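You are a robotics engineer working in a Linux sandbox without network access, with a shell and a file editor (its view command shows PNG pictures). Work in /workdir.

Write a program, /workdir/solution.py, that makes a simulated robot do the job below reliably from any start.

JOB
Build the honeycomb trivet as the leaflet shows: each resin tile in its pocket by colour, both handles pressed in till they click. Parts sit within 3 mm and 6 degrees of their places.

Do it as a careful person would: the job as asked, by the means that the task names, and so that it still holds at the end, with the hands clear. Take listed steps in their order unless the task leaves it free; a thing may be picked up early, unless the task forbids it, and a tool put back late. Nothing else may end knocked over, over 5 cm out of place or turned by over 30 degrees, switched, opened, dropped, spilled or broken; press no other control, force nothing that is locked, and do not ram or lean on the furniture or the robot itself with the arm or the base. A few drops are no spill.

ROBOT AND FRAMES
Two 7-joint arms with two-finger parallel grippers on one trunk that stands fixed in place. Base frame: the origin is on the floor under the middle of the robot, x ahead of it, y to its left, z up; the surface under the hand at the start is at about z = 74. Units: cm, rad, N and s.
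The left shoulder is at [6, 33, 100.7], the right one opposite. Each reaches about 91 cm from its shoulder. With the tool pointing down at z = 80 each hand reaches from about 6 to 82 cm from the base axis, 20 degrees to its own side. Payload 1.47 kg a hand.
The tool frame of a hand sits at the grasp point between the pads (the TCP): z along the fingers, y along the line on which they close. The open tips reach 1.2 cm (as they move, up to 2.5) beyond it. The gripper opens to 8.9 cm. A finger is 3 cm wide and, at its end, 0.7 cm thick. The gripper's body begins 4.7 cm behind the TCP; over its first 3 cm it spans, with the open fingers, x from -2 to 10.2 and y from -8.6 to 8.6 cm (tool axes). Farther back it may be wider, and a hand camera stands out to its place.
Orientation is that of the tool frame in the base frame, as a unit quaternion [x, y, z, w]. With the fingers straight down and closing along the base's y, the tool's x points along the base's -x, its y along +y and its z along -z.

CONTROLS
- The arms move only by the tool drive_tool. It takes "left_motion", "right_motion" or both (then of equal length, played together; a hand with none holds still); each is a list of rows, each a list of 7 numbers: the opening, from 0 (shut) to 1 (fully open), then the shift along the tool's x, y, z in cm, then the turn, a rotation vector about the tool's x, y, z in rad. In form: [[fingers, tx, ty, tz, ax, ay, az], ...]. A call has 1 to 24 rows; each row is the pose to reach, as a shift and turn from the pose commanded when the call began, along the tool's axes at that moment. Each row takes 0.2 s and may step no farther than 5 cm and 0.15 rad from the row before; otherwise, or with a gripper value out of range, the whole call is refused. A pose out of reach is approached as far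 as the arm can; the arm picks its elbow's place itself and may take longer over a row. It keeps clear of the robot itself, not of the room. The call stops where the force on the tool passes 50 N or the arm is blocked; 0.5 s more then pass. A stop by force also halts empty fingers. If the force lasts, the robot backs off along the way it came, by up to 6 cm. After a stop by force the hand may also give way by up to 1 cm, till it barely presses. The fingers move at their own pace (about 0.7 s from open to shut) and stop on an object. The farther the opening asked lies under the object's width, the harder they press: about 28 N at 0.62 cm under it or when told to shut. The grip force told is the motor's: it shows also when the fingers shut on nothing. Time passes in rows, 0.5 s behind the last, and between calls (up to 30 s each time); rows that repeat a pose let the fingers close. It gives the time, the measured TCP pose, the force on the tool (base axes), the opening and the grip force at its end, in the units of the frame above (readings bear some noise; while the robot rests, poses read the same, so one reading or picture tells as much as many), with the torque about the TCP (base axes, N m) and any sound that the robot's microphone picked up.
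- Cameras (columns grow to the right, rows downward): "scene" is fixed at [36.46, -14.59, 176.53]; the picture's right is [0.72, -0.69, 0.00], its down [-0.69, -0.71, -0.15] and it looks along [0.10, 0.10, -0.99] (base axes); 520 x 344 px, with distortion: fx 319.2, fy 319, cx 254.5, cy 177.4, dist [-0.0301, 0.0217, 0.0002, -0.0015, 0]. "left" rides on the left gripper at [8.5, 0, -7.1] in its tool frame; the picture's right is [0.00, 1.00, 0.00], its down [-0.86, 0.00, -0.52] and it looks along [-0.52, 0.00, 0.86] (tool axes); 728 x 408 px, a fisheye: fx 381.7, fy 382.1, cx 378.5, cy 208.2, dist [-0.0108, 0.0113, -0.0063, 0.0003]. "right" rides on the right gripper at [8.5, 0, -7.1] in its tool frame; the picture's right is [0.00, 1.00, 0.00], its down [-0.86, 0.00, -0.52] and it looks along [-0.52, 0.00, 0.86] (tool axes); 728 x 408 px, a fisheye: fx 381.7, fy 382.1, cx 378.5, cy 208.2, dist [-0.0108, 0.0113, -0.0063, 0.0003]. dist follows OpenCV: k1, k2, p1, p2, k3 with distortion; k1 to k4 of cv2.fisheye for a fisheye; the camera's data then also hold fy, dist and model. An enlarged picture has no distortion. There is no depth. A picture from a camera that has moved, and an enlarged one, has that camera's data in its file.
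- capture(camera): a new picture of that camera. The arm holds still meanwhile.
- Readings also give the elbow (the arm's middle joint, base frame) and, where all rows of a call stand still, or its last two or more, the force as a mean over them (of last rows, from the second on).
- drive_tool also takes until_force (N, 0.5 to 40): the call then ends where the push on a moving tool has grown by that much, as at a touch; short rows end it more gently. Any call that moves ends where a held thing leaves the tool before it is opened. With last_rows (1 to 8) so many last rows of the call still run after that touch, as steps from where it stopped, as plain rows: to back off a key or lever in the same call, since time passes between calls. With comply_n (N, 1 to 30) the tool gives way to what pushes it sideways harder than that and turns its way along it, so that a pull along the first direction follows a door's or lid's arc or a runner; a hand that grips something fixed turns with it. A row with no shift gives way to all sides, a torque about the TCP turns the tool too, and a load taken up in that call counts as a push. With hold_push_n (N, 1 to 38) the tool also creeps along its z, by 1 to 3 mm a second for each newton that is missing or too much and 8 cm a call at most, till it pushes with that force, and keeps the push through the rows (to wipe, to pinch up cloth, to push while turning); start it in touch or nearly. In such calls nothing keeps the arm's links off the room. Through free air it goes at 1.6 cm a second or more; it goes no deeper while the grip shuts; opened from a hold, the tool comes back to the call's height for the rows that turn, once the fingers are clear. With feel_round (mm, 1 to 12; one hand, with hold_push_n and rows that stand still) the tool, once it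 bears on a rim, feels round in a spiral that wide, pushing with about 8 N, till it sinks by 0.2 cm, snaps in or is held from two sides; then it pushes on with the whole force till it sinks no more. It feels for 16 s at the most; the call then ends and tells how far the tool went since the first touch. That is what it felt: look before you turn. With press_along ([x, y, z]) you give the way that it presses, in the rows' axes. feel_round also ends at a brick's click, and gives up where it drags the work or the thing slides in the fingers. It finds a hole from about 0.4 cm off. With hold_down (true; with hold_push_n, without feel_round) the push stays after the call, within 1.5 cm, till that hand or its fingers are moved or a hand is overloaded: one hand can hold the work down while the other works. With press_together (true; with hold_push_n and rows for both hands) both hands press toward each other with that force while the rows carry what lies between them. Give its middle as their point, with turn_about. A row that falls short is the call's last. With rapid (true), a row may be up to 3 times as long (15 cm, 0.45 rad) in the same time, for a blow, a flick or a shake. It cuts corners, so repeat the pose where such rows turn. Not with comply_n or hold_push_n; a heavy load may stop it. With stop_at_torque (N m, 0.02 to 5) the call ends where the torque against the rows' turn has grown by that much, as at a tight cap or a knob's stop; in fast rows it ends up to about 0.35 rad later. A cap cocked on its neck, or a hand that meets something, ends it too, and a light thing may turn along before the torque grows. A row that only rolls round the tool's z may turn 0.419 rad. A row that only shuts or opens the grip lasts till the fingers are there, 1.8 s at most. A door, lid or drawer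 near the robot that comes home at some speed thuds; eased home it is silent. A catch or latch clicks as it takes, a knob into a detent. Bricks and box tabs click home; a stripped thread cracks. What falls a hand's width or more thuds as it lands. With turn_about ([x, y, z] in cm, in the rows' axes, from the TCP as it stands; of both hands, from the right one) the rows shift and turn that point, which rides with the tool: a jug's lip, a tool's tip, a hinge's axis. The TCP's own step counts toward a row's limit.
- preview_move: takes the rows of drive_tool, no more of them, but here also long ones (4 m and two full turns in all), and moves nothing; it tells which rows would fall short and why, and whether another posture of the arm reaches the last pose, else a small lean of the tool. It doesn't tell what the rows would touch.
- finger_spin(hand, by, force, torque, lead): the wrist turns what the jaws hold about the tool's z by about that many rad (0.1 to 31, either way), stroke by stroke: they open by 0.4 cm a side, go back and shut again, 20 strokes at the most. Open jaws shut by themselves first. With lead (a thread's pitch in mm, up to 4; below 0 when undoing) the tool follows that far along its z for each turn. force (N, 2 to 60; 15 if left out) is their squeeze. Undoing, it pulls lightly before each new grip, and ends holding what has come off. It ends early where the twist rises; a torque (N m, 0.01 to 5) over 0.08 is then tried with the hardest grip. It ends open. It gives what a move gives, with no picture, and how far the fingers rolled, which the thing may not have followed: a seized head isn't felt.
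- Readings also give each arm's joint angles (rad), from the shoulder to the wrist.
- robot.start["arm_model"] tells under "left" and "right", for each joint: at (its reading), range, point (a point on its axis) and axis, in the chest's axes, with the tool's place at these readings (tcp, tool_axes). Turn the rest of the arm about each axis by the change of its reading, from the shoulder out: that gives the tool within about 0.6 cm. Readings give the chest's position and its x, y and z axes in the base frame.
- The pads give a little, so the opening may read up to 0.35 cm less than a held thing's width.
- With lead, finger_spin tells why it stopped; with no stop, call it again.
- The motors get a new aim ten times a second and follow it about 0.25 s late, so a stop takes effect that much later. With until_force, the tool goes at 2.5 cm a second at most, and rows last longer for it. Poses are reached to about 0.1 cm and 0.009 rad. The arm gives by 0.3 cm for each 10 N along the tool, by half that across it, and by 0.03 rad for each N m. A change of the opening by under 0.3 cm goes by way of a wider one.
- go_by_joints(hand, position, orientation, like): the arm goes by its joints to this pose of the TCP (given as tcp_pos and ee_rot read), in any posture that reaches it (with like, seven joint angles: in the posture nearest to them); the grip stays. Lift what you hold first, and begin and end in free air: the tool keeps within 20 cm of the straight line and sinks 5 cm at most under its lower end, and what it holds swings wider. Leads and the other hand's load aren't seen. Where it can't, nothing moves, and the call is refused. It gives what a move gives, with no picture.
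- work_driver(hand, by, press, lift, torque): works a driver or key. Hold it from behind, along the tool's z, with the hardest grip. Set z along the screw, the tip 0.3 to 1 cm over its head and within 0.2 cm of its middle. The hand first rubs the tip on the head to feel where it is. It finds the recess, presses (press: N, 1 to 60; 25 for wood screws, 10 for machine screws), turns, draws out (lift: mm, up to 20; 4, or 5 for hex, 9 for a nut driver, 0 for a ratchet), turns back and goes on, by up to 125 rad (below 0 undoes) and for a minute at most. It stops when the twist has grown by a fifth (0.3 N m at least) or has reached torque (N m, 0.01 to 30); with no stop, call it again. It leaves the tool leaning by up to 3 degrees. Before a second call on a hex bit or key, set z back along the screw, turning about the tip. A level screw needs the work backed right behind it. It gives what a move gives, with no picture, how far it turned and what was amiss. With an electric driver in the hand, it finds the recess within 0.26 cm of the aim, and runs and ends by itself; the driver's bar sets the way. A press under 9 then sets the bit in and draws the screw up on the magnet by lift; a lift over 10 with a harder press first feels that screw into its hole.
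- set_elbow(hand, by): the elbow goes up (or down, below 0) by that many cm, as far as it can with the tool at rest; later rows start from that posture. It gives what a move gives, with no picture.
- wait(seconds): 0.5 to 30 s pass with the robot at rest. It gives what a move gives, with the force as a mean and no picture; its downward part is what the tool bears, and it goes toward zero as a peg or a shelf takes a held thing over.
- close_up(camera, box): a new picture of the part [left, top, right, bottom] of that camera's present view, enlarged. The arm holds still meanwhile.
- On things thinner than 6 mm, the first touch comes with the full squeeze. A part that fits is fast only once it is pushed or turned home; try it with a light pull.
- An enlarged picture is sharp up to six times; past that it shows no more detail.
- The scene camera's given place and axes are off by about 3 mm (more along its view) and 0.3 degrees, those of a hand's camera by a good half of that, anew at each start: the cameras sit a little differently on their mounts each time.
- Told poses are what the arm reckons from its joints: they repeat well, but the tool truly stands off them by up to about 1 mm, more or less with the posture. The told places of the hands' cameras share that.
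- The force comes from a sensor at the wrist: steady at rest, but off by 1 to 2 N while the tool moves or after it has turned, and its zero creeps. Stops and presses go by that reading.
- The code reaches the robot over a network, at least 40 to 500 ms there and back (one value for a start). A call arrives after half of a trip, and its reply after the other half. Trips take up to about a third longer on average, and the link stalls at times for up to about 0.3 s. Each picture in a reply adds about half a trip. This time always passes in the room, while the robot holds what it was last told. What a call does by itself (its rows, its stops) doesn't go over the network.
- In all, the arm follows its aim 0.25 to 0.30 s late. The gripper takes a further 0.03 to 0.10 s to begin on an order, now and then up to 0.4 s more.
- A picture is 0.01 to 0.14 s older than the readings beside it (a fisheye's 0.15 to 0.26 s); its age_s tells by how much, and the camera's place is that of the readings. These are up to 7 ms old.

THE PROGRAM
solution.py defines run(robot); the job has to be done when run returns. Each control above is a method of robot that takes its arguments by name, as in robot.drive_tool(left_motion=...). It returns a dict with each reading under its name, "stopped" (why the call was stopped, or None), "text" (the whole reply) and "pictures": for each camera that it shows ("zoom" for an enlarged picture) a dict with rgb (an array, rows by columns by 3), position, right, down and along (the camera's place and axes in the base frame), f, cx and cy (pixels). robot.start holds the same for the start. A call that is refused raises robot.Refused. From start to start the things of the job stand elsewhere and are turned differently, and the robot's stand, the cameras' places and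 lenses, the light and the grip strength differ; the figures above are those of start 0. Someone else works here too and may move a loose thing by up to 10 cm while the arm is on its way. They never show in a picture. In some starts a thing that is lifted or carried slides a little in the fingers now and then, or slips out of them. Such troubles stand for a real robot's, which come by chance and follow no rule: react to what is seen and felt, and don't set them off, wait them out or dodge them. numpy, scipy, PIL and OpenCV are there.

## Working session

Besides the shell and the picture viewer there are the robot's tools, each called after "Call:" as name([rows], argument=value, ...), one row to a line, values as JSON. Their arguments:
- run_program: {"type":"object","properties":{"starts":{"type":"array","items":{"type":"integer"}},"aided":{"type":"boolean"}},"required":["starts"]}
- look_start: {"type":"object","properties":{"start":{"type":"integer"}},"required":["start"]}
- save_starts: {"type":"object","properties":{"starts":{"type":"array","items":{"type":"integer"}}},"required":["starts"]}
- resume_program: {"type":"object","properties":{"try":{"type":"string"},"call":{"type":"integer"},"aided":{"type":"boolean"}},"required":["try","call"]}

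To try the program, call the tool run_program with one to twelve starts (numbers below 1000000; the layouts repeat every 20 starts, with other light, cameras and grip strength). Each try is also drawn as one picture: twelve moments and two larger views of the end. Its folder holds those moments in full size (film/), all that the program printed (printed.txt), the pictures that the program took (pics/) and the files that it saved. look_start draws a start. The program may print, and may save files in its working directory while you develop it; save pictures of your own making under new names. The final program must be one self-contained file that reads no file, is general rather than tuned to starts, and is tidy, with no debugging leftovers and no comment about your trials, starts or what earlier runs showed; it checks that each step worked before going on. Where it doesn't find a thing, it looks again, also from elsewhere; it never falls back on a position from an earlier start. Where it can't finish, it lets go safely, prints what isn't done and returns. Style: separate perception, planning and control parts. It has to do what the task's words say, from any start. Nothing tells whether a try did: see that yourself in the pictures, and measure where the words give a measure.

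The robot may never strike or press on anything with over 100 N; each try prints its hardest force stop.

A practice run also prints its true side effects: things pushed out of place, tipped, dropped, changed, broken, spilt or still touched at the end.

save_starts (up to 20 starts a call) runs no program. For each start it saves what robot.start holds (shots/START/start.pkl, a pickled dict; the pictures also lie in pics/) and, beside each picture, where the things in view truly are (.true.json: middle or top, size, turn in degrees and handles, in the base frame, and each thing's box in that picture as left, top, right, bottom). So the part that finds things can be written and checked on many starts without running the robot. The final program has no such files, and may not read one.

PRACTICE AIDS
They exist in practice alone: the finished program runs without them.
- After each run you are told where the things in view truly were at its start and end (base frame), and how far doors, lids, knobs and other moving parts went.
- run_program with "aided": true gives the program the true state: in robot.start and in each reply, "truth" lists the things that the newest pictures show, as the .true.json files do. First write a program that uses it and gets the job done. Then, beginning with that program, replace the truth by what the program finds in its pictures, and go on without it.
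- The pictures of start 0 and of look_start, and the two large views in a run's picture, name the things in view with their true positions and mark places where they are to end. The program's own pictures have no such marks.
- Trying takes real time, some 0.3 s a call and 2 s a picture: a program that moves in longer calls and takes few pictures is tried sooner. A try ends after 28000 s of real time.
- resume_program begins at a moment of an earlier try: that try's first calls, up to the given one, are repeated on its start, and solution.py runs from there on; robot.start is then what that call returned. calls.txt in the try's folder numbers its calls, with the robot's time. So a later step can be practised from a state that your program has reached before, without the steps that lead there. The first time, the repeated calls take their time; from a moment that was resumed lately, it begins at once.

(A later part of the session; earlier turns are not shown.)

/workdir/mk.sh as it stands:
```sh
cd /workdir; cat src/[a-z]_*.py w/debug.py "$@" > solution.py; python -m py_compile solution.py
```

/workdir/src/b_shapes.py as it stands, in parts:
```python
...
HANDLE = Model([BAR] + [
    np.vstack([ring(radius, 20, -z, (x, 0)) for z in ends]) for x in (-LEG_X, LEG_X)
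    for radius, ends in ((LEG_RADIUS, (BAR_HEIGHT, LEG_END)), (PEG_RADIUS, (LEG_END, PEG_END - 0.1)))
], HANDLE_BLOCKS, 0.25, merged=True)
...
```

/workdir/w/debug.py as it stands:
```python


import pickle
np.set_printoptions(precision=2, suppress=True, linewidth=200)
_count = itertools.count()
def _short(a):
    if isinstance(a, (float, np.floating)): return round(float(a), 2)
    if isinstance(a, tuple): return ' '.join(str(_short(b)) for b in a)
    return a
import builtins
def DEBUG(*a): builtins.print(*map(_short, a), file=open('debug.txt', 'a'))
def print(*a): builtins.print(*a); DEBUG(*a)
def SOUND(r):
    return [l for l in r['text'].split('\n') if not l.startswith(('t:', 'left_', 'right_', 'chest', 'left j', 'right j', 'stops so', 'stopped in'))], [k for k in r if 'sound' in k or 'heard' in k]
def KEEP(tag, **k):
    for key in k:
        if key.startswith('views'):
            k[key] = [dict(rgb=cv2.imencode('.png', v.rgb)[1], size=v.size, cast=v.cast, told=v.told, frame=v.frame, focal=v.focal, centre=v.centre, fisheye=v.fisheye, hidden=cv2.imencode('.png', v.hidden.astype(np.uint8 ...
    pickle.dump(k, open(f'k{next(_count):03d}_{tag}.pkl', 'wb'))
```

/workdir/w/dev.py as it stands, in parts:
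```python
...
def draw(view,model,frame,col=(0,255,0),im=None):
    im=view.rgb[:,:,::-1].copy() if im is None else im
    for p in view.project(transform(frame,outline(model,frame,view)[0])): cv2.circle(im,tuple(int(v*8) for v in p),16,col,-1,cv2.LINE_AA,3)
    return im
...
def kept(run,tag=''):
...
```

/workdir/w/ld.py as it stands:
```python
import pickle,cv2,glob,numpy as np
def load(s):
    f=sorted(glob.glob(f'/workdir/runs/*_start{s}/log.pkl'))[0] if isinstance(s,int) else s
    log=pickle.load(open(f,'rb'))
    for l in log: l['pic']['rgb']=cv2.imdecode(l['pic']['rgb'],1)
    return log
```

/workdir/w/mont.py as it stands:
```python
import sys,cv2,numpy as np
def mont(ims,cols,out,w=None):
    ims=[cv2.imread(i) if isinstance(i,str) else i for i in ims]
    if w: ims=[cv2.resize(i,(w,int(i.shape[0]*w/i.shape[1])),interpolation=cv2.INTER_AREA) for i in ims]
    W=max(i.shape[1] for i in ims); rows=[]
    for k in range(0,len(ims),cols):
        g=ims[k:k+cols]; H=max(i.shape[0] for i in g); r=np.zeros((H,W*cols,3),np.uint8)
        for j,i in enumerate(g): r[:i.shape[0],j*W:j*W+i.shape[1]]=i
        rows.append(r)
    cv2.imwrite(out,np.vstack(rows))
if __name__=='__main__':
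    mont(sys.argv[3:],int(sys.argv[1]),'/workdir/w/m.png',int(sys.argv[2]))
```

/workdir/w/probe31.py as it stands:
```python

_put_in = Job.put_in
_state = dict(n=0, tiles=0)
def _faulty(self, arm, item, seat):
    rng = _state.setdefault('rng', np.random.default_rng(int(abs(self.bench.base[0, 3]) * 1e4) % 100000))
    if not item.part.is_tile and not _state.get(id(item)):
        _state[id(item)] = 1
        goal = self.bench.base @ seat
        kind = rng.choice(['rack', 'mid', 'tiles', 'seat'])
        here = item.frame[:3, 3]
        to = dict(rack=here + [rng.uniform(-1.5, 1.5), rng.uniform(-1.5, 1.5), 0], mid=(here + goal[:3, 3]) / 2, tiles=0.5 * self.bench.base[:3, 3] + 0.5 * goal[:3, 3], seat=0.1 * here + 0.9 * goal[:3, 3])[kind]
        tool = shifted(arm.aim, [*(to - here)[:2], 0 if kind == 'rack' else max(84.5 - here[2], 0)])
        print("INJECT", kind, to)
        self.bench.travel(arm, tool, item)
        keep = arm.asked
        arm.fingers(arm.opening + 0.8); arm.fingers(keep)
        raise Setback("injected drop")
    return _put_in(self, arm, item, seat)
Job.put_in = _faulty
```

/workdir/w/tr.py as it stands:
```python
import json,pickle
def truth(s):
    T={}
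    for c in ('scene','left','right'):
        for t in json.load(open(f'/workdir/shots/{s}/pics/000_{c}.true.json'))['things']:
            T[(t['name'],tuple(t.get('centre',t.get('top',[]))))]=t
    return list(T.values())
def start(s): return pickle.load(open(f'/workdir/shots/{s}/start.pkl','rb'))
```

```bash
cd /workdir; rm -rf runs/00[2-9]_*/pics runs/01[0-6]_*/pics; sh mk.sh w/probe31.py
```

```text
(no output)
```

Call:
run_program(starts=[421,430,426,437,422,428,434,436])

```text
start 421: the program ran to its end; ended at 828 s after 432 calls; force stops 0; side effects: none; picture: runs/019_start421/film.png
truly, at the start (base frame, cm): trivet base middle [53.8, -4.0, 75.3], turned -170.0 degrees; red resin tile middle [67.2, 11.5, 75.0], turned 8.0 degrees; blue resin tile middle [49.1, -22.4, 75.9], turned -10.0 degrees; orange resin tile middle [37.1, 29.7, 75.0], turned 15.0 degrees; green resin tile middle [35.9, 16.0, 75.0], turned -97.0 degrees; black resin tile middle [66.0, -20.2, 75.9], turned -107.0 degrees; purple resin tile middle [34.3, -22.3, 75.0], turned 19.0 degrees; yellow resin tile middle [58.0, 20.9, 75.9], turned 146.0 degrees; walnut handle middle [61.8, 27.0, 77.1], turned -90.0 degrees; walnut handle middle [61.8, -29.0, 77.1], turned -90.0 degrees; four-tile board middle [57.3, 22.5, 74.9], turned -90.0 degrees; three-tile board middle [57.3, -24.5, 74.9], turned -90.0 degrees; orange t-shirt middle [60.3, 43.3, 77.1], its own corners (two of the hem, then the upper outer ends) [[57.0, 42.3, 74.7], [59.9, 41.8, 74.1], [66.5, 34.9, 74.1], [57.9, 53.2, 74.2]], the middle of its top edge [65.0, 46.0, 74.2], 21% lying open
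truly, at the end (base frame, cm): trivet base middle [53.8, -4.0, 75.3], turned -170.0 degrees; red resin tile middle [48.4, -4.9, 76.9], turned 130.0 degrees; blue resin tile middle [52.0, -9.2, 76.9], turned 70.0 degrees; orange resin tile middle [57.4, -8.2, 76.9], turned 130.0 degrees; green resin tile middle [59.3, -3.1, 76.9], turned -110.0 degrees; black resin tile middle [55.7, 1.2, 76.9], turned 10.0 degrees; purple resin tile middle [50.2, 0.1, 76.9], turned -110.0 degrees; yellow resin tile middle [53.7, -4.1, 76.9], turned 130.0 degrees; walnut handle middle [64.3, -2.2, 77.9], turned -169.0 degrees; walnut handle middle [43.3, -5.9, 77.9], turned 10.0 degrees; orange t-shirt middle [60.3, 43.3, 77.1], its own corners (two of the hem, then the upper outer ends) [[57.0, 42.3, 74.7], [59.9, 41.8, 74.1], [66.5, 34.9, 74.1], [57.9, 53.2, 74.2]], the middle of its top edge [65.0, 46.0, 74.2], 21% lying open; pink polishing cloth middle [64.7, -45.2, 76.5], its own corners [[67.6, -55.1, 74.7], [58.9, -51.0, 74.7], [59.2, -35.9, 75.1], [67.1, -39.1, 74.5]], 30% lying open; laundry basket middle [69.0, -45.5, 79.0], turned -90.0 degrees; blue polishing cloth middle [73.6, -45.5, 76.4], its own corners [[75.3, -40.0, 74.5], [68.4, -36.6, 74.5], [69.3, -52.5, 74.5], [79.1, -55.1, 74.7]], 31% lying open
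INJECT seat [45.15 -8.27 80.14]
Setback: injected drop.
INJECT rack [61.01 26.   83.42]
Setback: injected drop.
The trivet is built.

start 430: the program ran to its end; ended at 1077 s after 589 calls; force stops 0; side effects: none; picture: runs/019_start430/film.png
truly, at the start (base frame, cm): trivet base middle [43.6, -2.0, 75.3], turned 166.0 degrees; red resin tile middle [66.0, 18.2, 75.9], turned -90.0 degrees; blue resin tile middle [57.2, -20.2, 75.9], turned -73.0 degrees; orange resin tile middle [44.3, 31.5, 75.6], turned 134.0 degrees; green resin tile middle [38.1, 15.6, 75.0], turned -99.0 degrees; black resin tile middle [65.9, -19.8, 75.9], turned -104.0 degrees; purple resin tile middle [45.4, -24.4, 75.9], turned 27.0 degrees; yellow resin tile middle [58.4, 22.0, 75.9], turned -96.0 degrees; walnut handle middle [61.8, 27.0, 77.1], turned -90.0 degrees; walnut handle middle [61.2, -26.0, 76.8], turned 97.0 degrees; three-tile board middle [57.4, -24.5, 74.9], turned -87.0 degrees; four-tile board middle [57.3, 22.5, 74.9], turned -90.0 degrees; pink polishing cloth middle [64.7, -45.2, 76.5], its own corners [[67.6, -55.1, 74.7], [58.9, -51.0, 74.7], [59.2, -35.9, 75.1], [67.1, -39.1, 74.5]], 30% lying open
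truly, at the end (base frame, cm): trivet base middle [43.5, -2.0, 75.3], turned 166.0 degrees; red resin tile middle [38.3, -0.7, 76.9], turned -74.0 degrees; blue resin tile middle [39.7, -5.9, 76.9], turned -14.0 degrees; orange resin tile middle [45.0, -7.4, 76.9], turned -134.0 degrees; green resin tile middle [48.9, -3.3, 76.9], turned -134.0 degrees; black resin tile middle [47.3, 2.0, 76.9], turned -14.0 degrees; purple resin tile middle [42.1, 3.3, 76.9], turned 166.0 degrees; yellow resin tile middle [43.6, -2.1, 76.9], turned -74.0 degrees; walnut handle middle [33.2, 0.6, 77.9], turned -14.0 degrees; walnut handle middle [53.9, -4.7, 77.9], turned -14.0 degrees; jig jaw middle [49.2, 61.6, 74.6], turned 90.0 degrees; orange t-shirt middle [60.3, 43.3, 77.1], its own corners (two of the hem, then the upper outer ends) [[57.0, 42.3, 74.7], [59.9, 41.8, 74.1], [66.5, 34.9, 74.1], [57.9, 53.2, 74.2]], the middle of its top edge [65.0, 46.0, 74.2], 21% lying open; jig jaw middle [57.5, 62.4, 74.6], turned -90.0 degrees; pink polishing cloth middle [64.7, -45.2, 76.5], its own corners [[67.6, -55.1, 74.7], [58.9, -51.0, 74.7], [59.2, -35.9, 75.1], [67.1, -39.1, 74.5]], 30% lying open; clamp knob middle [65.0, 62.0, 75.0], turned 90.0 degrees; laundry basket middle [69.0, -45.5, 79.0], turned -90.0 degrees
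Setback: stopped in row 8 (left hand): the held thing left the tool.
Setback: stopped in row 7 (left hand): the held thing left the tool.
INJECT tiles [48.69 -3.39 78.09]
Setback: injected drop.
INJECT mid [47.47 13.91 81.73]
Setback: injected drop.
Setback: stopped in row 12 (left hand): the held thing left the tool.
The trivet is built.

start 426: the program ran to its end; ended at 1774 s after 847 calls; force stops 0; side effects: none; picture: runs/019_start426/film.png
truly, at the start (base frame, cm): trivet base middle [64.5, -5.0, 75.3], turned -1.0 degrees; red resin tile middle [77.3, 12.8, 75.9], turned -123.0 degrees; blue resin tile middle [67.7, -26.9, 75.9], turned 78.0 degrees; orange resin tile middle [51.1, 28.7, 75.0], turned -17.0 degrees; green resin tile middle [46.1, 12.2, 75.0], turned 99.0 degrees; black resin tile middle [76.2, -24.9, 75.9], turned -105.0 degrees; purple resin tile middle [58.8, -20.9, 75.7], turned -77.0 degrees; yellow resin tile middle [67.3, 13.2, 75.9], turned -79.0 degrees; walnut handle middle [69.7, 23.0, 76.4], turned -177.0 degrees; walnut handle middle [72.3, -33.8, 77.1], turned -88.0 degrees; three-tile board middle [67.6, -29.4, 74.9], turned -88.0 degrees; four-tile board middle [67.3, 17.5, 74.9], turned -90.0 degrees; orange t-shirt middle [70.3, 38.3, 77.1], its own corners (two of the hem, then the upper outer ends) [[67.0, 37.3, 74.7], [69.9, 36.8, 74.1], [76.5, 29.9, 74.1], [67.9, 48.2, 74.2]], the middle of its top edge [75.0, 41.0, 74.2], 21% lying open
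truly, at the end (base frame, cm): trivet base middle [64.5, -5.0, 75.3], turned -1.0 degrees; red resin tile middle [70.0, -5.2, 76.9], turned -121.0 degrees; blue resin tile middle [67.3, -0.4, 76.9], turned 179.0 degrees; orange resin tile middle [61.8, -0.2, 76.9], turned -1.0 degrees; green resin tile middle [59.0, -5.0, 76.9], turned 119.0 degrees; black resin tile middle [61.7, -9.8, 76.9], turned -61.0 degrees; purple resin tile middle [67.1, -9.8, 76.9], turned -121.0 degrees; yellow resin tile middle [64.5, -5.0, 76.9], turned -61.0 degrees; walnut handle middle [75.2, -5.2, 77.9], turned -1.0 degrees; walnut handle middle [83.6, -7.6, 79.3], turned -91.0 degrees; jig jaw middle [59.2, 56.7, 74.6], turned 90.0 degrees; jig jaw middle [67.5, 57.4, 74.6], turned -90.0 degrees; orange t-shirt middle [70.3, 38.3, 77.1], its own corners (two of the hem, then the upper outer ends) [[67.0, 37.3, 74.7], [69.9, 36.8, 74.1], [76.5, 29.9, 74.1], [67.9, 48.2, 74.2]], the middle of its top edge [75.0, 41.0, 74.2], 21% lying open; pink polishing cloth middle [74.7, -50.2, 76.5], its own corners [[77.6, -60.1, 74.7], [68.9, -56.0, 74.7], [69.2, -40.9, 75.1], [77.1, -44.1, 74.5]], 30% lying open
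Setback: the orange tile isn't where it was.
INJECT seat [74.83 -8.01 80.19]
Setback: injected drop.
Setback: the handle wasn't found.
Setback: the handle wasn't found.
Setback: the handle wasn't found.
INJECT rack [69.99 23.81 82.81]
Setback: injected drop.
Not in place: handle.

start 437: the program ran to its end; ended at 899 s after 486 calls; force stops 0; side effects: none; picture: runs/019_start437/film.png
truly, at the start (base frame, cm): trivet base middle [42.2, -8.5, 75.3], turned 1.0 degrees; red resin tile middle [67.8, 7.1, 75.5], turned 9.0 degrees; blue resin tile middle [57.3, -25.2, 75.9], turned -76.0 degrees; orange resin tile middle [45.9, 26.2, 75.7], turned 163.0 degrees; green resin tile middle [43.0, 13.6, 75.5], turned -47.0 degrees; black resin tile middle [66.0, -25.2, 75.9], turned -107.0 degrees; purple resin tile middle [52.7, -32.4, 75.9], turned -86.0 degrees; yellow resin tile middle [58.2, 16.2, 75.9], turned 138.0 degrees; walnut handle middle [61.8, 22.0, 77.1], turned -90.0 degrees; walnut handle middle [61.8, -34.0, 77.1], turned -90.0 degrees; four-tile board middle [57.3, 17.5, 74.9], turned -90.0 degrees; orange t-shirt middle [60.3, 38.3, 77.1], its own corners (two of the hem, then the upper outer ends) [[57.0, 37.3, 74.7], [59.9, 36.8, 74.1], [66.5, 29.9, 74.1], [57.9, 48.2, 74.2]], the middle of its top edge [65.0, 41.0, 74.2], 21% lying open; three-tile board middle [57.3, -29.5, 74.9], turned -90.0 degrees
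truly, at the end (base frame, cm): trivet base middle [42.2, -8.5, 75.3], turned 1.0 degrees; red resin tile middle [47.7, -8.4, 76.9], turned 61.0 degrees; blue resin tile middle [44.9, -3.6, 76.9], turned 1.0 degrees; orange resin tile middle [39.4, -3.8, 76.9], turned -179.0 degrees; green resin tile middle [36.8, -8.5, 76.9], turned 61.0 degrees; black resin tile middle [39.6, -13.3, 76.9], turned 1.0 degrees; purple resin tile middle [45.1, -13.2, 76.9], turned -179.0 degrees; yellow resin tile middle [42.1, -8.5, 76.9], turned 121.0 degrees; walnut handle middle [52.9, -8.3, 77.9], turned -179.0 degrees; walnut handle middle [31.5, -8.7, 77.9], turned 1.0 degrees; jig jaw middle [49.2, 56.6, 74.6], turned 90.0 degrees; jig jaw middle [57.5, 57.4, 74.6], turned -90.0 degrees; pink polishing cloth middle [64.7, -50.2, 76.5], its own corners [[67.6, -60.1, 74.7], [58.9, -56.0, 74.7], [59.2, -40.9, 75.1], [67.1, -44.1, 74.5]], 30% lying open; orange t-shirt middle [60.3, 38.3, 77.1], its own corners (two of the hem, then the upper outer ends) [[57.0, 37.3, 74.7], [59.9, 36.8, 74.1], [66.5, 29.9, 74.1], [57.9, 48.2, 74.2]], the middle of its top edge [65.0, 41.0, 74.2], 21% lying open; laundry basket middle [69.0, -50.5, 79.0], turned -90.0 degrees; three-tile board middle [57.3, -29.5, 74.9], turned -90.0 degrees
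INJECT tiles [47.5  -8.41 78.21]
Setback: injected drop.
INJECT tiles [47.5  -8.42 78.2 ]
Setback: injected drop.
The trivet is built.

start 422: the program ran to its end; ended at 943 s after 505 calls; force stops 0; side effects: none; picture: runs/019_start422/film.png
truly, at the start (base frame, cm): trivet base middle [59.0, -6.0, 75.3], turned -90.0 degrees; red resin tile middle [72.0, 14.2, 75.9], turned 151.0 degrees; blue resin tile middle [60.7, -24.9, 75.9], turned -18.0 degrees; orange resin tile middle [41.7, 25.7, 75.0], turned -11.0 degrees; green resin tile middle [54.2, 11.1, 75.9], turned -102.0 degrees; black resin tile middle [71.2, -25.8, 75.9], turned -107.0 degrees; purple resin tile middle [39.1, -26.3, 75.0], turned -133.0 degrees; yellow resin tile middle [63.1, 18.1, 75.9], turned -159.0 degrees; walnut handle middle [65.8, 27.6, 75.0], turned 62.0 degrees; walnut handle middle [67.0, -34.7, 77.1], turned -90.0 degrees; three-tile board middle [62.5, -30.2, 74.9], turned -90.0 degrees; four-tile board middle [62.3, 17.5, 74.9], turned -90.0 degrees
truly, at the end (base frame, cm): trivet base middle [59.0, -6.0, 75.3], turned -90.0 degrees; red resin tile middle [59.0, -11.5, 76.9], turned 90.0 degrees; blue resin tile middle [63.8, -8.7, 76.9], turned -30.0 degrees; orange resin tile middle [63.8, -3.3, 76.9], turned 30.0 degrees; green resin tile middle [59.0, -0.5, 76.9], turned -149.0 degrees; black resin tile middle [54.3, -3.3, 76.9], turned -90.0 degrees; purple resin tile middle [54.3, -8.8, 76.9], turned -90.0 degrees; yellow resin tile middle [59.0, -6.0, 76.9], turned -150.0 degrees; walnut handle middle [59.0, 4.7, 77.9], turned -90.0 degrees; walnut handle middle [59.0, -16.7, 77.9], turned -90.0 degrees; orange t-shirt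 middle [65.3, 38.3, 77.1], its own corners (two of the hem, then the upper outer ends) [[62.0, 37.3, 74.7], [64.9, 36.8, 74.1], [71.6, 30.0, 74.1], [62.9, 48.2, 74.2]], the middle of its top edge [70.0, 41.0, 74.2], 21% lying open; pink polishing cloth middle [69.7, -50.2, 76.5], its own corners [[72.6, -60.1, 74.7], [63.9, -56.0, 74.7], [64.2, -40.9, 75.1], [72.1, -44.1, 74.5]], 30% lying open; laundry basket middle [74.0, -50.5, 79.0], turned -90.0 degrees; three-tile board middle [62.5, -30.2, 74.9], turned -90.0 degrees
INJECT rack [46.69 -0.23 85.84]
Setback: injected drop.
INJECT seat [ 59.81 -18.64  80.19]
Setback: injected drop.
The trivet is built.

start 428: the program ran to its end; ended at 924 s after 493 calls; force stops 1, the hardest at 50 N; side effects: none; picture: runs/019_start428/film.png
truly, at the start (base frame, cm): trivet base middle [40.1, -3.4, 75.3], turned 171.0 degrees; red resin tile middle [66.0, 13.2, 75.9], turned -90.0 degrees; blue resin tile middle [51.0, -26.8, 75.9], turned -80.0 degrees; orange resin tile middle [35.0, 28.0, 75.0], turned -42.0 degrees; green resin tile middle [36.3, 17.0, 75.0], turned 126.0 degrees; black resin tile middle [67.8, -6.1, 75.0], turned 92.0 degrees; purple resin tile middle [43.3, -24.6, 75.6], turned -164.0 degrees; yellow resin tile middle [57.3, 13.2, 75.9], turned -79.0 degrees; walnut handle middle [61.8, 22.0, 77.1], turned -90.0 degrees; walnut handle middle [61.8, -34.0, 77.1], turned -90.0 degrees; three-tile board middle [57.3, -29.5, 74.9], turned -90.0 degrees; four-tile board middle [57.3, 17.5, 74.9], turned -90.0 degrees; orange t-shirt middle [60.3, 38.3, 77.1], its own corners (two of the hem, then the upper outer ends) [[57.0, 37.3, 74.7], [59.9, 36.8, 74.1], [66.5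, 29.9, 74.1], [57.9, 48.2, 74.2]], the middle of its top edge [65.0, 41.0, 74.2], 21% lying open; pink polishing cloth middle [64.7, -50.2, 76.5], its own corners [[67.6, -60.1, 74.7], [58.9, -56.0, 74.7], [59.2, -40.9, 75.1], [67.1, -44.1, 74.5]], 30% lying open; laundry basket middle [69.0, -50.5, 79.0], turned -90.0 degrees; trivet leaflet middle [85.4, 0.8, 87.3], turned -97.0 degrees
truly, at the end (base frame, cm): trivet base middle [40.4, -3.4, 75.3], turned 171.0 degrees; red resin tile middle [34.9, -2.7, 76.9], turned -68.0 degrees; blue resin tile middle [37.0, -7.7, 76.9], turned -9.0 degrees; orange resin tile middle [42.4, -8.6, 76.9], turned 52.0 degrees; green resin tile middle [45.9, -4.3, 76.9], turned 112.0 degrees; black resin tile middle [43.9, 0.9, 76.9], turned 52.0 degrees; purple resin tile middle [38.4, 1.7, 76.9], turned 171.0 degrees; yellow resin tile middle [40.4, -3.5, 76.9], turned -69.0 degrees; walnut handle middle [29.8, -1.8, 77.9], turned -8.0 degrees; walnut handle middle [51.0, -5.0, 77.9], turned -9.0 degrees; orange t-shirt middle [60.3, 38.3, 77.1], its own corners (two of the hem, then the upper outer ends) [[57.0, 37.3, 74.7], [59.9, 36.8, 74.1], [66.5, 29.9, 74.1], [57.9, 48.2, 74.2]], the middle of its top edge [65.0, 41.0, 74.2], 21% lying open; pink polishing cloth middle [64.7, -50.2, 76.5], its own corners [[67.6, -60.1, 74.7], [58.9, -56.0, 74.7], [59.2, -40.9, 75.1], [67.1, -44.1, 74.5]], 30% lying open; laundry basket middle [69.0, -50.5, 79.0], turned -90.0 degrees; three-tile board middle [57.3, -29.5, 74.9], turned -90.0 degrees; blue polishing cloth middle [73.6, -50.5, 76.4], its own corners [[75.3, -45.0, 74.5], [68.4, -41.6, 74.5], [69.3, -57.5, 74.5], [79.1, -60.1, 74.7]], 31% lying open
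INJECT tiles [34.87 -2.61 78.24]
Setback: injected drop.
Setback: the handle wouldn't go in.
INJECT rack [ 61.52 -34.97  83.45]
Setback: injected drop.
The trivet is built.

start 434: the program ran to its end; ended at 960 s after 519 calls; force stops 0; side effects: none; picture: runs/019_start434/film.png
truly, at the start (base frame, cm): trivet base middle [44.7, 8.6, 75.3], turned 180.0 degrees; red resin tile middle [65.0, 9.9, 75.0], turned -84.0 degrees; blue resin tile middle [51.9, -5.6, 75.8], turned 107.0 degrees; orange resin tile middle [46.4, 41.2, 75.7], turned -54.0 degrees; green resin tile middle [48.3, 21.2, 75.0], turned 94.0 degrees; black resin tile middle [66.2, -9.4, 75.9], turned -106.0 degrees; purple resin tile middle [35.9, -5.9, 75.0], turned 133.0 degrees; yellow resin tile middle [57.3, 28.2, 75.9], turned -79.0 degrees; walnut handle middle [61.8, 37.0, 77.1], turned -90.0 degrees; walnut handle middle [62.1, -18.3, 77.1], turned -89.0 degrees; four-tile board middle [57.3, 32.5, 74.9], turned -90.0 degrees; orange t-shirt middle [60.3, 53.3, 77.1], its own corners (two of the hem, then the upper outer ends) [[57.0, 52.3, 74.7], [59.9, 51.8, 74.1], [66.5, 44.9, 74.1], [57.9, 63.2, 74.2]], the middle of its top edge [65.0, 56.0, 74.2], 21% lying open; three-tile board middle [57.6, -13.8, 74.9], turned -89.0 degrees; trivet leaflet middle [82.5, 15.4, 87.3], turned -89.0 degrees
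truly, at the end (base frame, cm): trivet base middle [44.7, 8.6, 75.3], turned 180.0 degrees; red resin tile middle [39.2, 8.7, 76.9], turned -60.0 degrees; blue resin tile middle [42.0, 3.8, 76.9], turned 180.0 degrees; orange resin tile middle [47.5, 3.7, 76.9], turned -61.0 degrees; green resin tile middle [50.2, 8.6, 76.9], turned 120.0 degrees; black resin tile middle [47.6, 13.4, 76.9], turned -1.0 degrees; purple resin tile middle [42.0, 13.3, 76.9], turned 119.0 degrees; yellow resin tile middle [44.6, 8.6, 76.9], turned -61.0 degrees; walnut handle middle [55.4, 8.5, 77.9], turned 179.0 degrees; walnut handle middle [34.0, 8.6, 77.9], turned 180.0 degrees; orange t-shirt middle [60.3, 53.3, 77.1], its own corners (two of the hem, then the upper outer ends) [[57.0, 52.3, 74.7], [59.9, 51.8, 74.1], [66.5, 44.9, 74.1], [57.9, 63.2, 74.2]], the middle of its top edge [65.0, 56.0, 74.2], 21% lying open; jig jaw middle [49.2, 71.6, 74.6], turned 90.0 degrees; jig jaw middle [57.5, 72.4, 74.6], turned -90.0 degrees; four-tile board middle [57.3, 32.5, 74.9], turned -90.0 degrees; pink polishing cloth middle [64.7, -35.2, 76.5], its own corners [[67.6, -45.1, 74.7], [58.9, -41.0, 74.7], [59.1, -25.9, 75.1], [67.1, -29.1, 74.5]], 30% lying open; clamp knob middle [65.0, 72.0, 75.0], turned 90.0 degrees
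INJECT rack [62.69 35.6  83.48]
Setback: injected drop.
INJECT seat [36.79  5.9  80.21]
Setback: injected drop.
Setback: the handle isn't where it was.
The trivet is built.

start 436: the program ran to its end; ended at 942 s after 510 calls; force stops 0; side effects: none; picture: runs/019_start436/film.png
truly, at the start (base frame, cm): trivet base middle [59.0, -0.5, 75.3], turned 91.0 degrees; red resin tile middle [73.7, 11.2, 75.0], turned -51.0 degrees; blue resin tile middle [67.3, -20.2, 75.9], turned -76.0 degrees; orange resin tile middle [54.3, 30.2, 75.8], turned 128.0 degrees; green resin tile middle [50.0, 18.6, 75.0], turned -121.0 degrees; black resin tile middle [76.2, -9.2, 75.0], turned -40.0 degrees; purple resin tile middle [51.9, -26.5, 75.0], turned -113.0 degrees; yellow resin tile middle [60.7, 19.4, 75.9], turned -73.0 degrees; walnut handle middle [71.8, 27.0, 77.1], turned -90.0 degrees; walnut handle middle [71.8, -29.0, 77.1], turned -90.0 degrees; three-tile board middle [67.3, -24.5, 74.9], turned -90.0 degrees
truly, at the end (base frame, cm): trivet base middle [59.0, -0.5, 75.3], turned 91.0 degrees; red resin tile middle [58.9, 5.1, 76.9], turned 32.0 degrees; blue resin tile middle [54.2, 2.2, 76.9], turned -89.0 degrees; orange resin tile middle [54.3, -3.4, 76.9], turned -148.0 degrees; green resin tile middle [59.2, -6.0, 76.9], turned -148.0 degrees; black resin tile middle [63.9, -3.1, 76.9], turned -89.0 degrees; purple resin tile middle [63.8, 2.4, 76.9], turned -29.0 degrees; yellow resin tile middle [59.1, -0.5, 76.9], turned -89.0 degrees; walnut handle middle [58.8, 10.2, 77.9], turned -89.0 degrees; walnut handle middle [59.3, -11.2, 77.9], turned 91.0 degrees; orange t-shirt middle [70.3, 43.3, 77.1], its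 own corners (two of the hem, then the upper outer ends) [[67.0, 42.3, 74.7], [69.9, 41.8, 74.1], [76.5, 34.9, 74.1], [67.9, 53.2, 74.2]], the middle of its top edge [75.0, 46.0, 74.2], 21% lying open; pink polishing cloth middle [74.7, -45.2, 76.5], its own corners [[77.6, -55.1, 74.7], [68.9, -51.0, 74.7], [69.2, -35.9, 75.1], [77.1, -39.1, 74.5]], 30% lying open
Setback: stopped in row 5 (right hand): the held thing left the tool.
Setback: the red tile isn't where it was.
Setback: stopped in row 8 (left hand): the held thing left the tool.
INJECT rack [ 72.9  -27.52  83.46]
Setback: injected drop.
INJECT mid [65.36 18.62 81.66]
Setback: injected drop.
The trivet is built.
```

```bash
cd /workdir; sh mk.sh; cd runs; awk '/INJECT/{f=1} f' 019_start428/debug.txt | cut -c1-220; echo; awk '/INJECT/{f=1} f' 019_start426/debug.txt | cut -c1-150 | head -30
```

```text
INJECT tiles [34.87 -2.61 78.24]
Setback: injected drop.
handle True [35.99  0.2  79.06] 0.18 160 0.67 46
> handle right lean 0.03 0.0 1.03
 pre [ 0.26  0.   -0.09 -0.   -0.    0.  ] 0.77 21
 grip 1.4 [ 0.03  0.01 -0.01]
 held [-0.04  0.03 -0.17  0.   -0.16 -0.  ] 0.97 8
 base [ 0.01  0.   -0.02] 0.95 82
 held [-0.05  0.01  0.01  0.    0.    0.  ] 0.97 8
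 base [0.02 0.   0.02] 0.93 83
 touch [-0.05 -0.01  0.23  0.   -0.   -0.01]
 in [-0.4   0.36  2.09 -0.    0.    0.  ]
  ~ drive_tool None stopped in row 3 (right hand): the force on the tool passed its limit at 50 N (the readings are from after the stop); the commanded pose is now the measured one
 in [-0.26 -0.13  2.13  0.   -0.01 -0.  ]
 held [-0.47 -0.   -0.    0.   -0.1   0.  ] 1.0 8
 base [-0.02 -0.04  0.  ] 0.96 79
 touch [-0.04  0.    0.17  0.    0.   -0.  ]
 in [-0.51  0.18  1.9   0.01  0.   -0.02]
 in [-0.26  0.49  2.03  0.01  0.   -0.01]
 held [-0.17  0.   -0.04  0.   -0.09 -0.  ] 1.0 9
 base [ 0.01  0.02 -0.02] 0.95 82
 touch [-0.01 -0.04  0.21  0.    0.01 -0.  ]
 in [-0.66 -0.36  1.72  0.01  0.   -0.02]
 in [-0.86 -0.81  1.63 -0.01 -0.01  0.01]
Setback: the handle wouldn't go in.
handle True [ 36.42 -30.08  74.58] 1.66 160 0.73 60
> handle right lean 0.51 0.0 0.1
 pre [ 0.05 -0.01 -0.03  0.    0.    0.02] 0.63 26
 grip 1.4 [-0.02  0.01 -0.03]
 held [-0.1   0.15 -0.07 -0.   -0.01 -0.01] 0.9 19
 pre [ 0.01  0.1  -0.02 -0.   -0.01 -0.01] 0.85 16
 grip 1.64 [ 0.01 -0.12 -0.06]
 held [-0.05  0.05 -0.5   0.   -0.04 -0.  ] 1.0 10
 base [-0.34 -0.07  0.03] 0.94 89
  ~ drive_tool snap stopped in row 9 (left hand): the force on the tool changed by as much as was asked; the commanded pose now lies on the row's line, as far along as the tool got
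 touch [-0.   -0.06  0.02  0.    0.    0.  ]
 base [-0.02 -0.01 -0.04] 1.0 167
> handle right lean 0.0 0.0 0.72
 pre [ 0.08 -0.04 -0.12 -0.   -0.   -0.  ] 1.0 20
 grip 1.6 [ 0.02 -0.03 -0.03]
INJECT rack [ 61.52 -34.97  83.45]
Setback: injected drop.
handle True [ 61.6  -34.95  79.66] 0.0 28 0.94 46
> handle right lean 0.0 0.0 0.72
 pre [ 0.08 -0.02 -0.09 -0.   -0.   -0.  ] 0.98 20
 grip 1.6 [-0.01 -0.02  0.05]
 held [ 0.08  0.03  0.03  0.   -0.   -0.  ] 1.0 7
 base [ 0.05  0.08 -0.02] 1.0 76
 touch [ 0.02  0.   -0.52 -0.   -0.    0.  ]
  ~ drive_tool snap stopped in row 3 (right hand): it sank and bears again, or is held from two sides; the commanded pose is now the measured one
 in [-0.02  0.01  0.02  0.   -0.    0.  ]
 base [-0.01 -0.03  0.06] 1.0 146
The trivet is built.

INJECT seat [74.83 -8.01 80.19]
Setback: injected drop.
handle False [84.84 -7.6  80.37] 0.65 160 0.6 36
 base [-0.08 -0.05 -0.04] 0.99 187
handle False [ 84.79 -15.6   80.38] 1.03 160 0.5 34
handle False [0. 0. 0.] 0.0 112 0 0
handle False [83.95 -8.51 79.17] 1.01 160 0.47 52
handle False [ 88.43 -19.96  77.18] 1.26 160 0.41 32
 base [0.01 0.01 0.01] 0.99 187
handle False [87.37  1.12 78.39] 0.0 160 0.45 36
handle False [85.29 -8.11 78.85] 0.35 160 0.48 42
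handle False [84.66 -8.19 77.99] 2.24 160 0.4 42
handle False [69.01 25.11 79.23] 0.22 112 0.49 43
Setback: the handle wasn't found.
 base [ 0.   -0.02  0.01] 1.0 187
handle False [ 85.33 -15.71  80.85] 1.08 160 0.54 30
handle False [0. 0. 0.] 0.0 112 0 0
handle False [83.42 -8.14 79.54] 0.72 160 0.48 47
handle False [ 88.62 -20.08  77.15] 1.27 160 0.42 33
 base [ 0.01  0.01 -0.02] 1.0 187
handle False [ 86.85 -17.01  79.13] 0.46 160 0.53 32
handle False [86.29 -8.45 76.25] 2.64 160 0.43 48
handle False [83.3  -7.55 79.87] 0.79 160 0.55 40
handle False [ 89.09 -17.75  79.03] 0.0 112 0.31 42
Setback: the handle wasn't found.
 base [-0.01  0.01  0.01] 0.99 186
handle False [ 85.34 -15.71  80.83] 1.09 160 0.53 31
handle False [0. 0. 0.] 0.0 112 0 0
handle False [83.31 -8.17 79.87] 0.75 160 0.51 49
handle False [ 88.97 -20.18  77.53] 1.25 160 0.46 32
```

```bash
cd /workdir/runs; cat 01[3-9]*/debug.txt | grep "^ grip" | awk '{print $2}' | sort -n | uniq -c | tr '\n' ';'; ls 019_start428 | grep exam | tr '\n' ' '; cd ../w; python - <<'EOF'
from dev import *
K=[k for k in kept('019_start428','exam') if int(k['file'][1:4])>20][:2]
K+=[k for k in kept('019_start426','exam') if k['part']=='handle' and k['frame'] is None][3:4]
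cols=[]
for k in K:
    print(k['file'])
    cols.append(np.vstack([cv2.resize(draw(v,HANDLE,k['frame']) if k['frame'] is not None else v.rgb[...,::-1],(520,520),interpolation=cv2.INTER_AREA) for v in k['views']]))
cv2.imwrite('m.png',np.hstack(cols))
EOF
```

```text
      6 1.39;     30 1.4;      9 1.41;      1 1.43;     10 1.58;     18 1.59;     80 1.6;     27 1.61;      3 1.63;      3 1.64;      2 1.65;      2 4.0;     74 4.79;    190 4.8;     99 4.81;      1 4.83;      6 4.84;k003_exam.pkl k004_exam.pkl k005_exam.pkl k006_exam.pkl k007_exam.pkl k008_exam.pkl k009_exam.pkl k010_exam.pkl k011_exam.pkl k035_exam.pkl k041_exam.pkl k048_exam.pkl k035_exam.pkl
k041_exam.pkl
k042_exam.pkl
```

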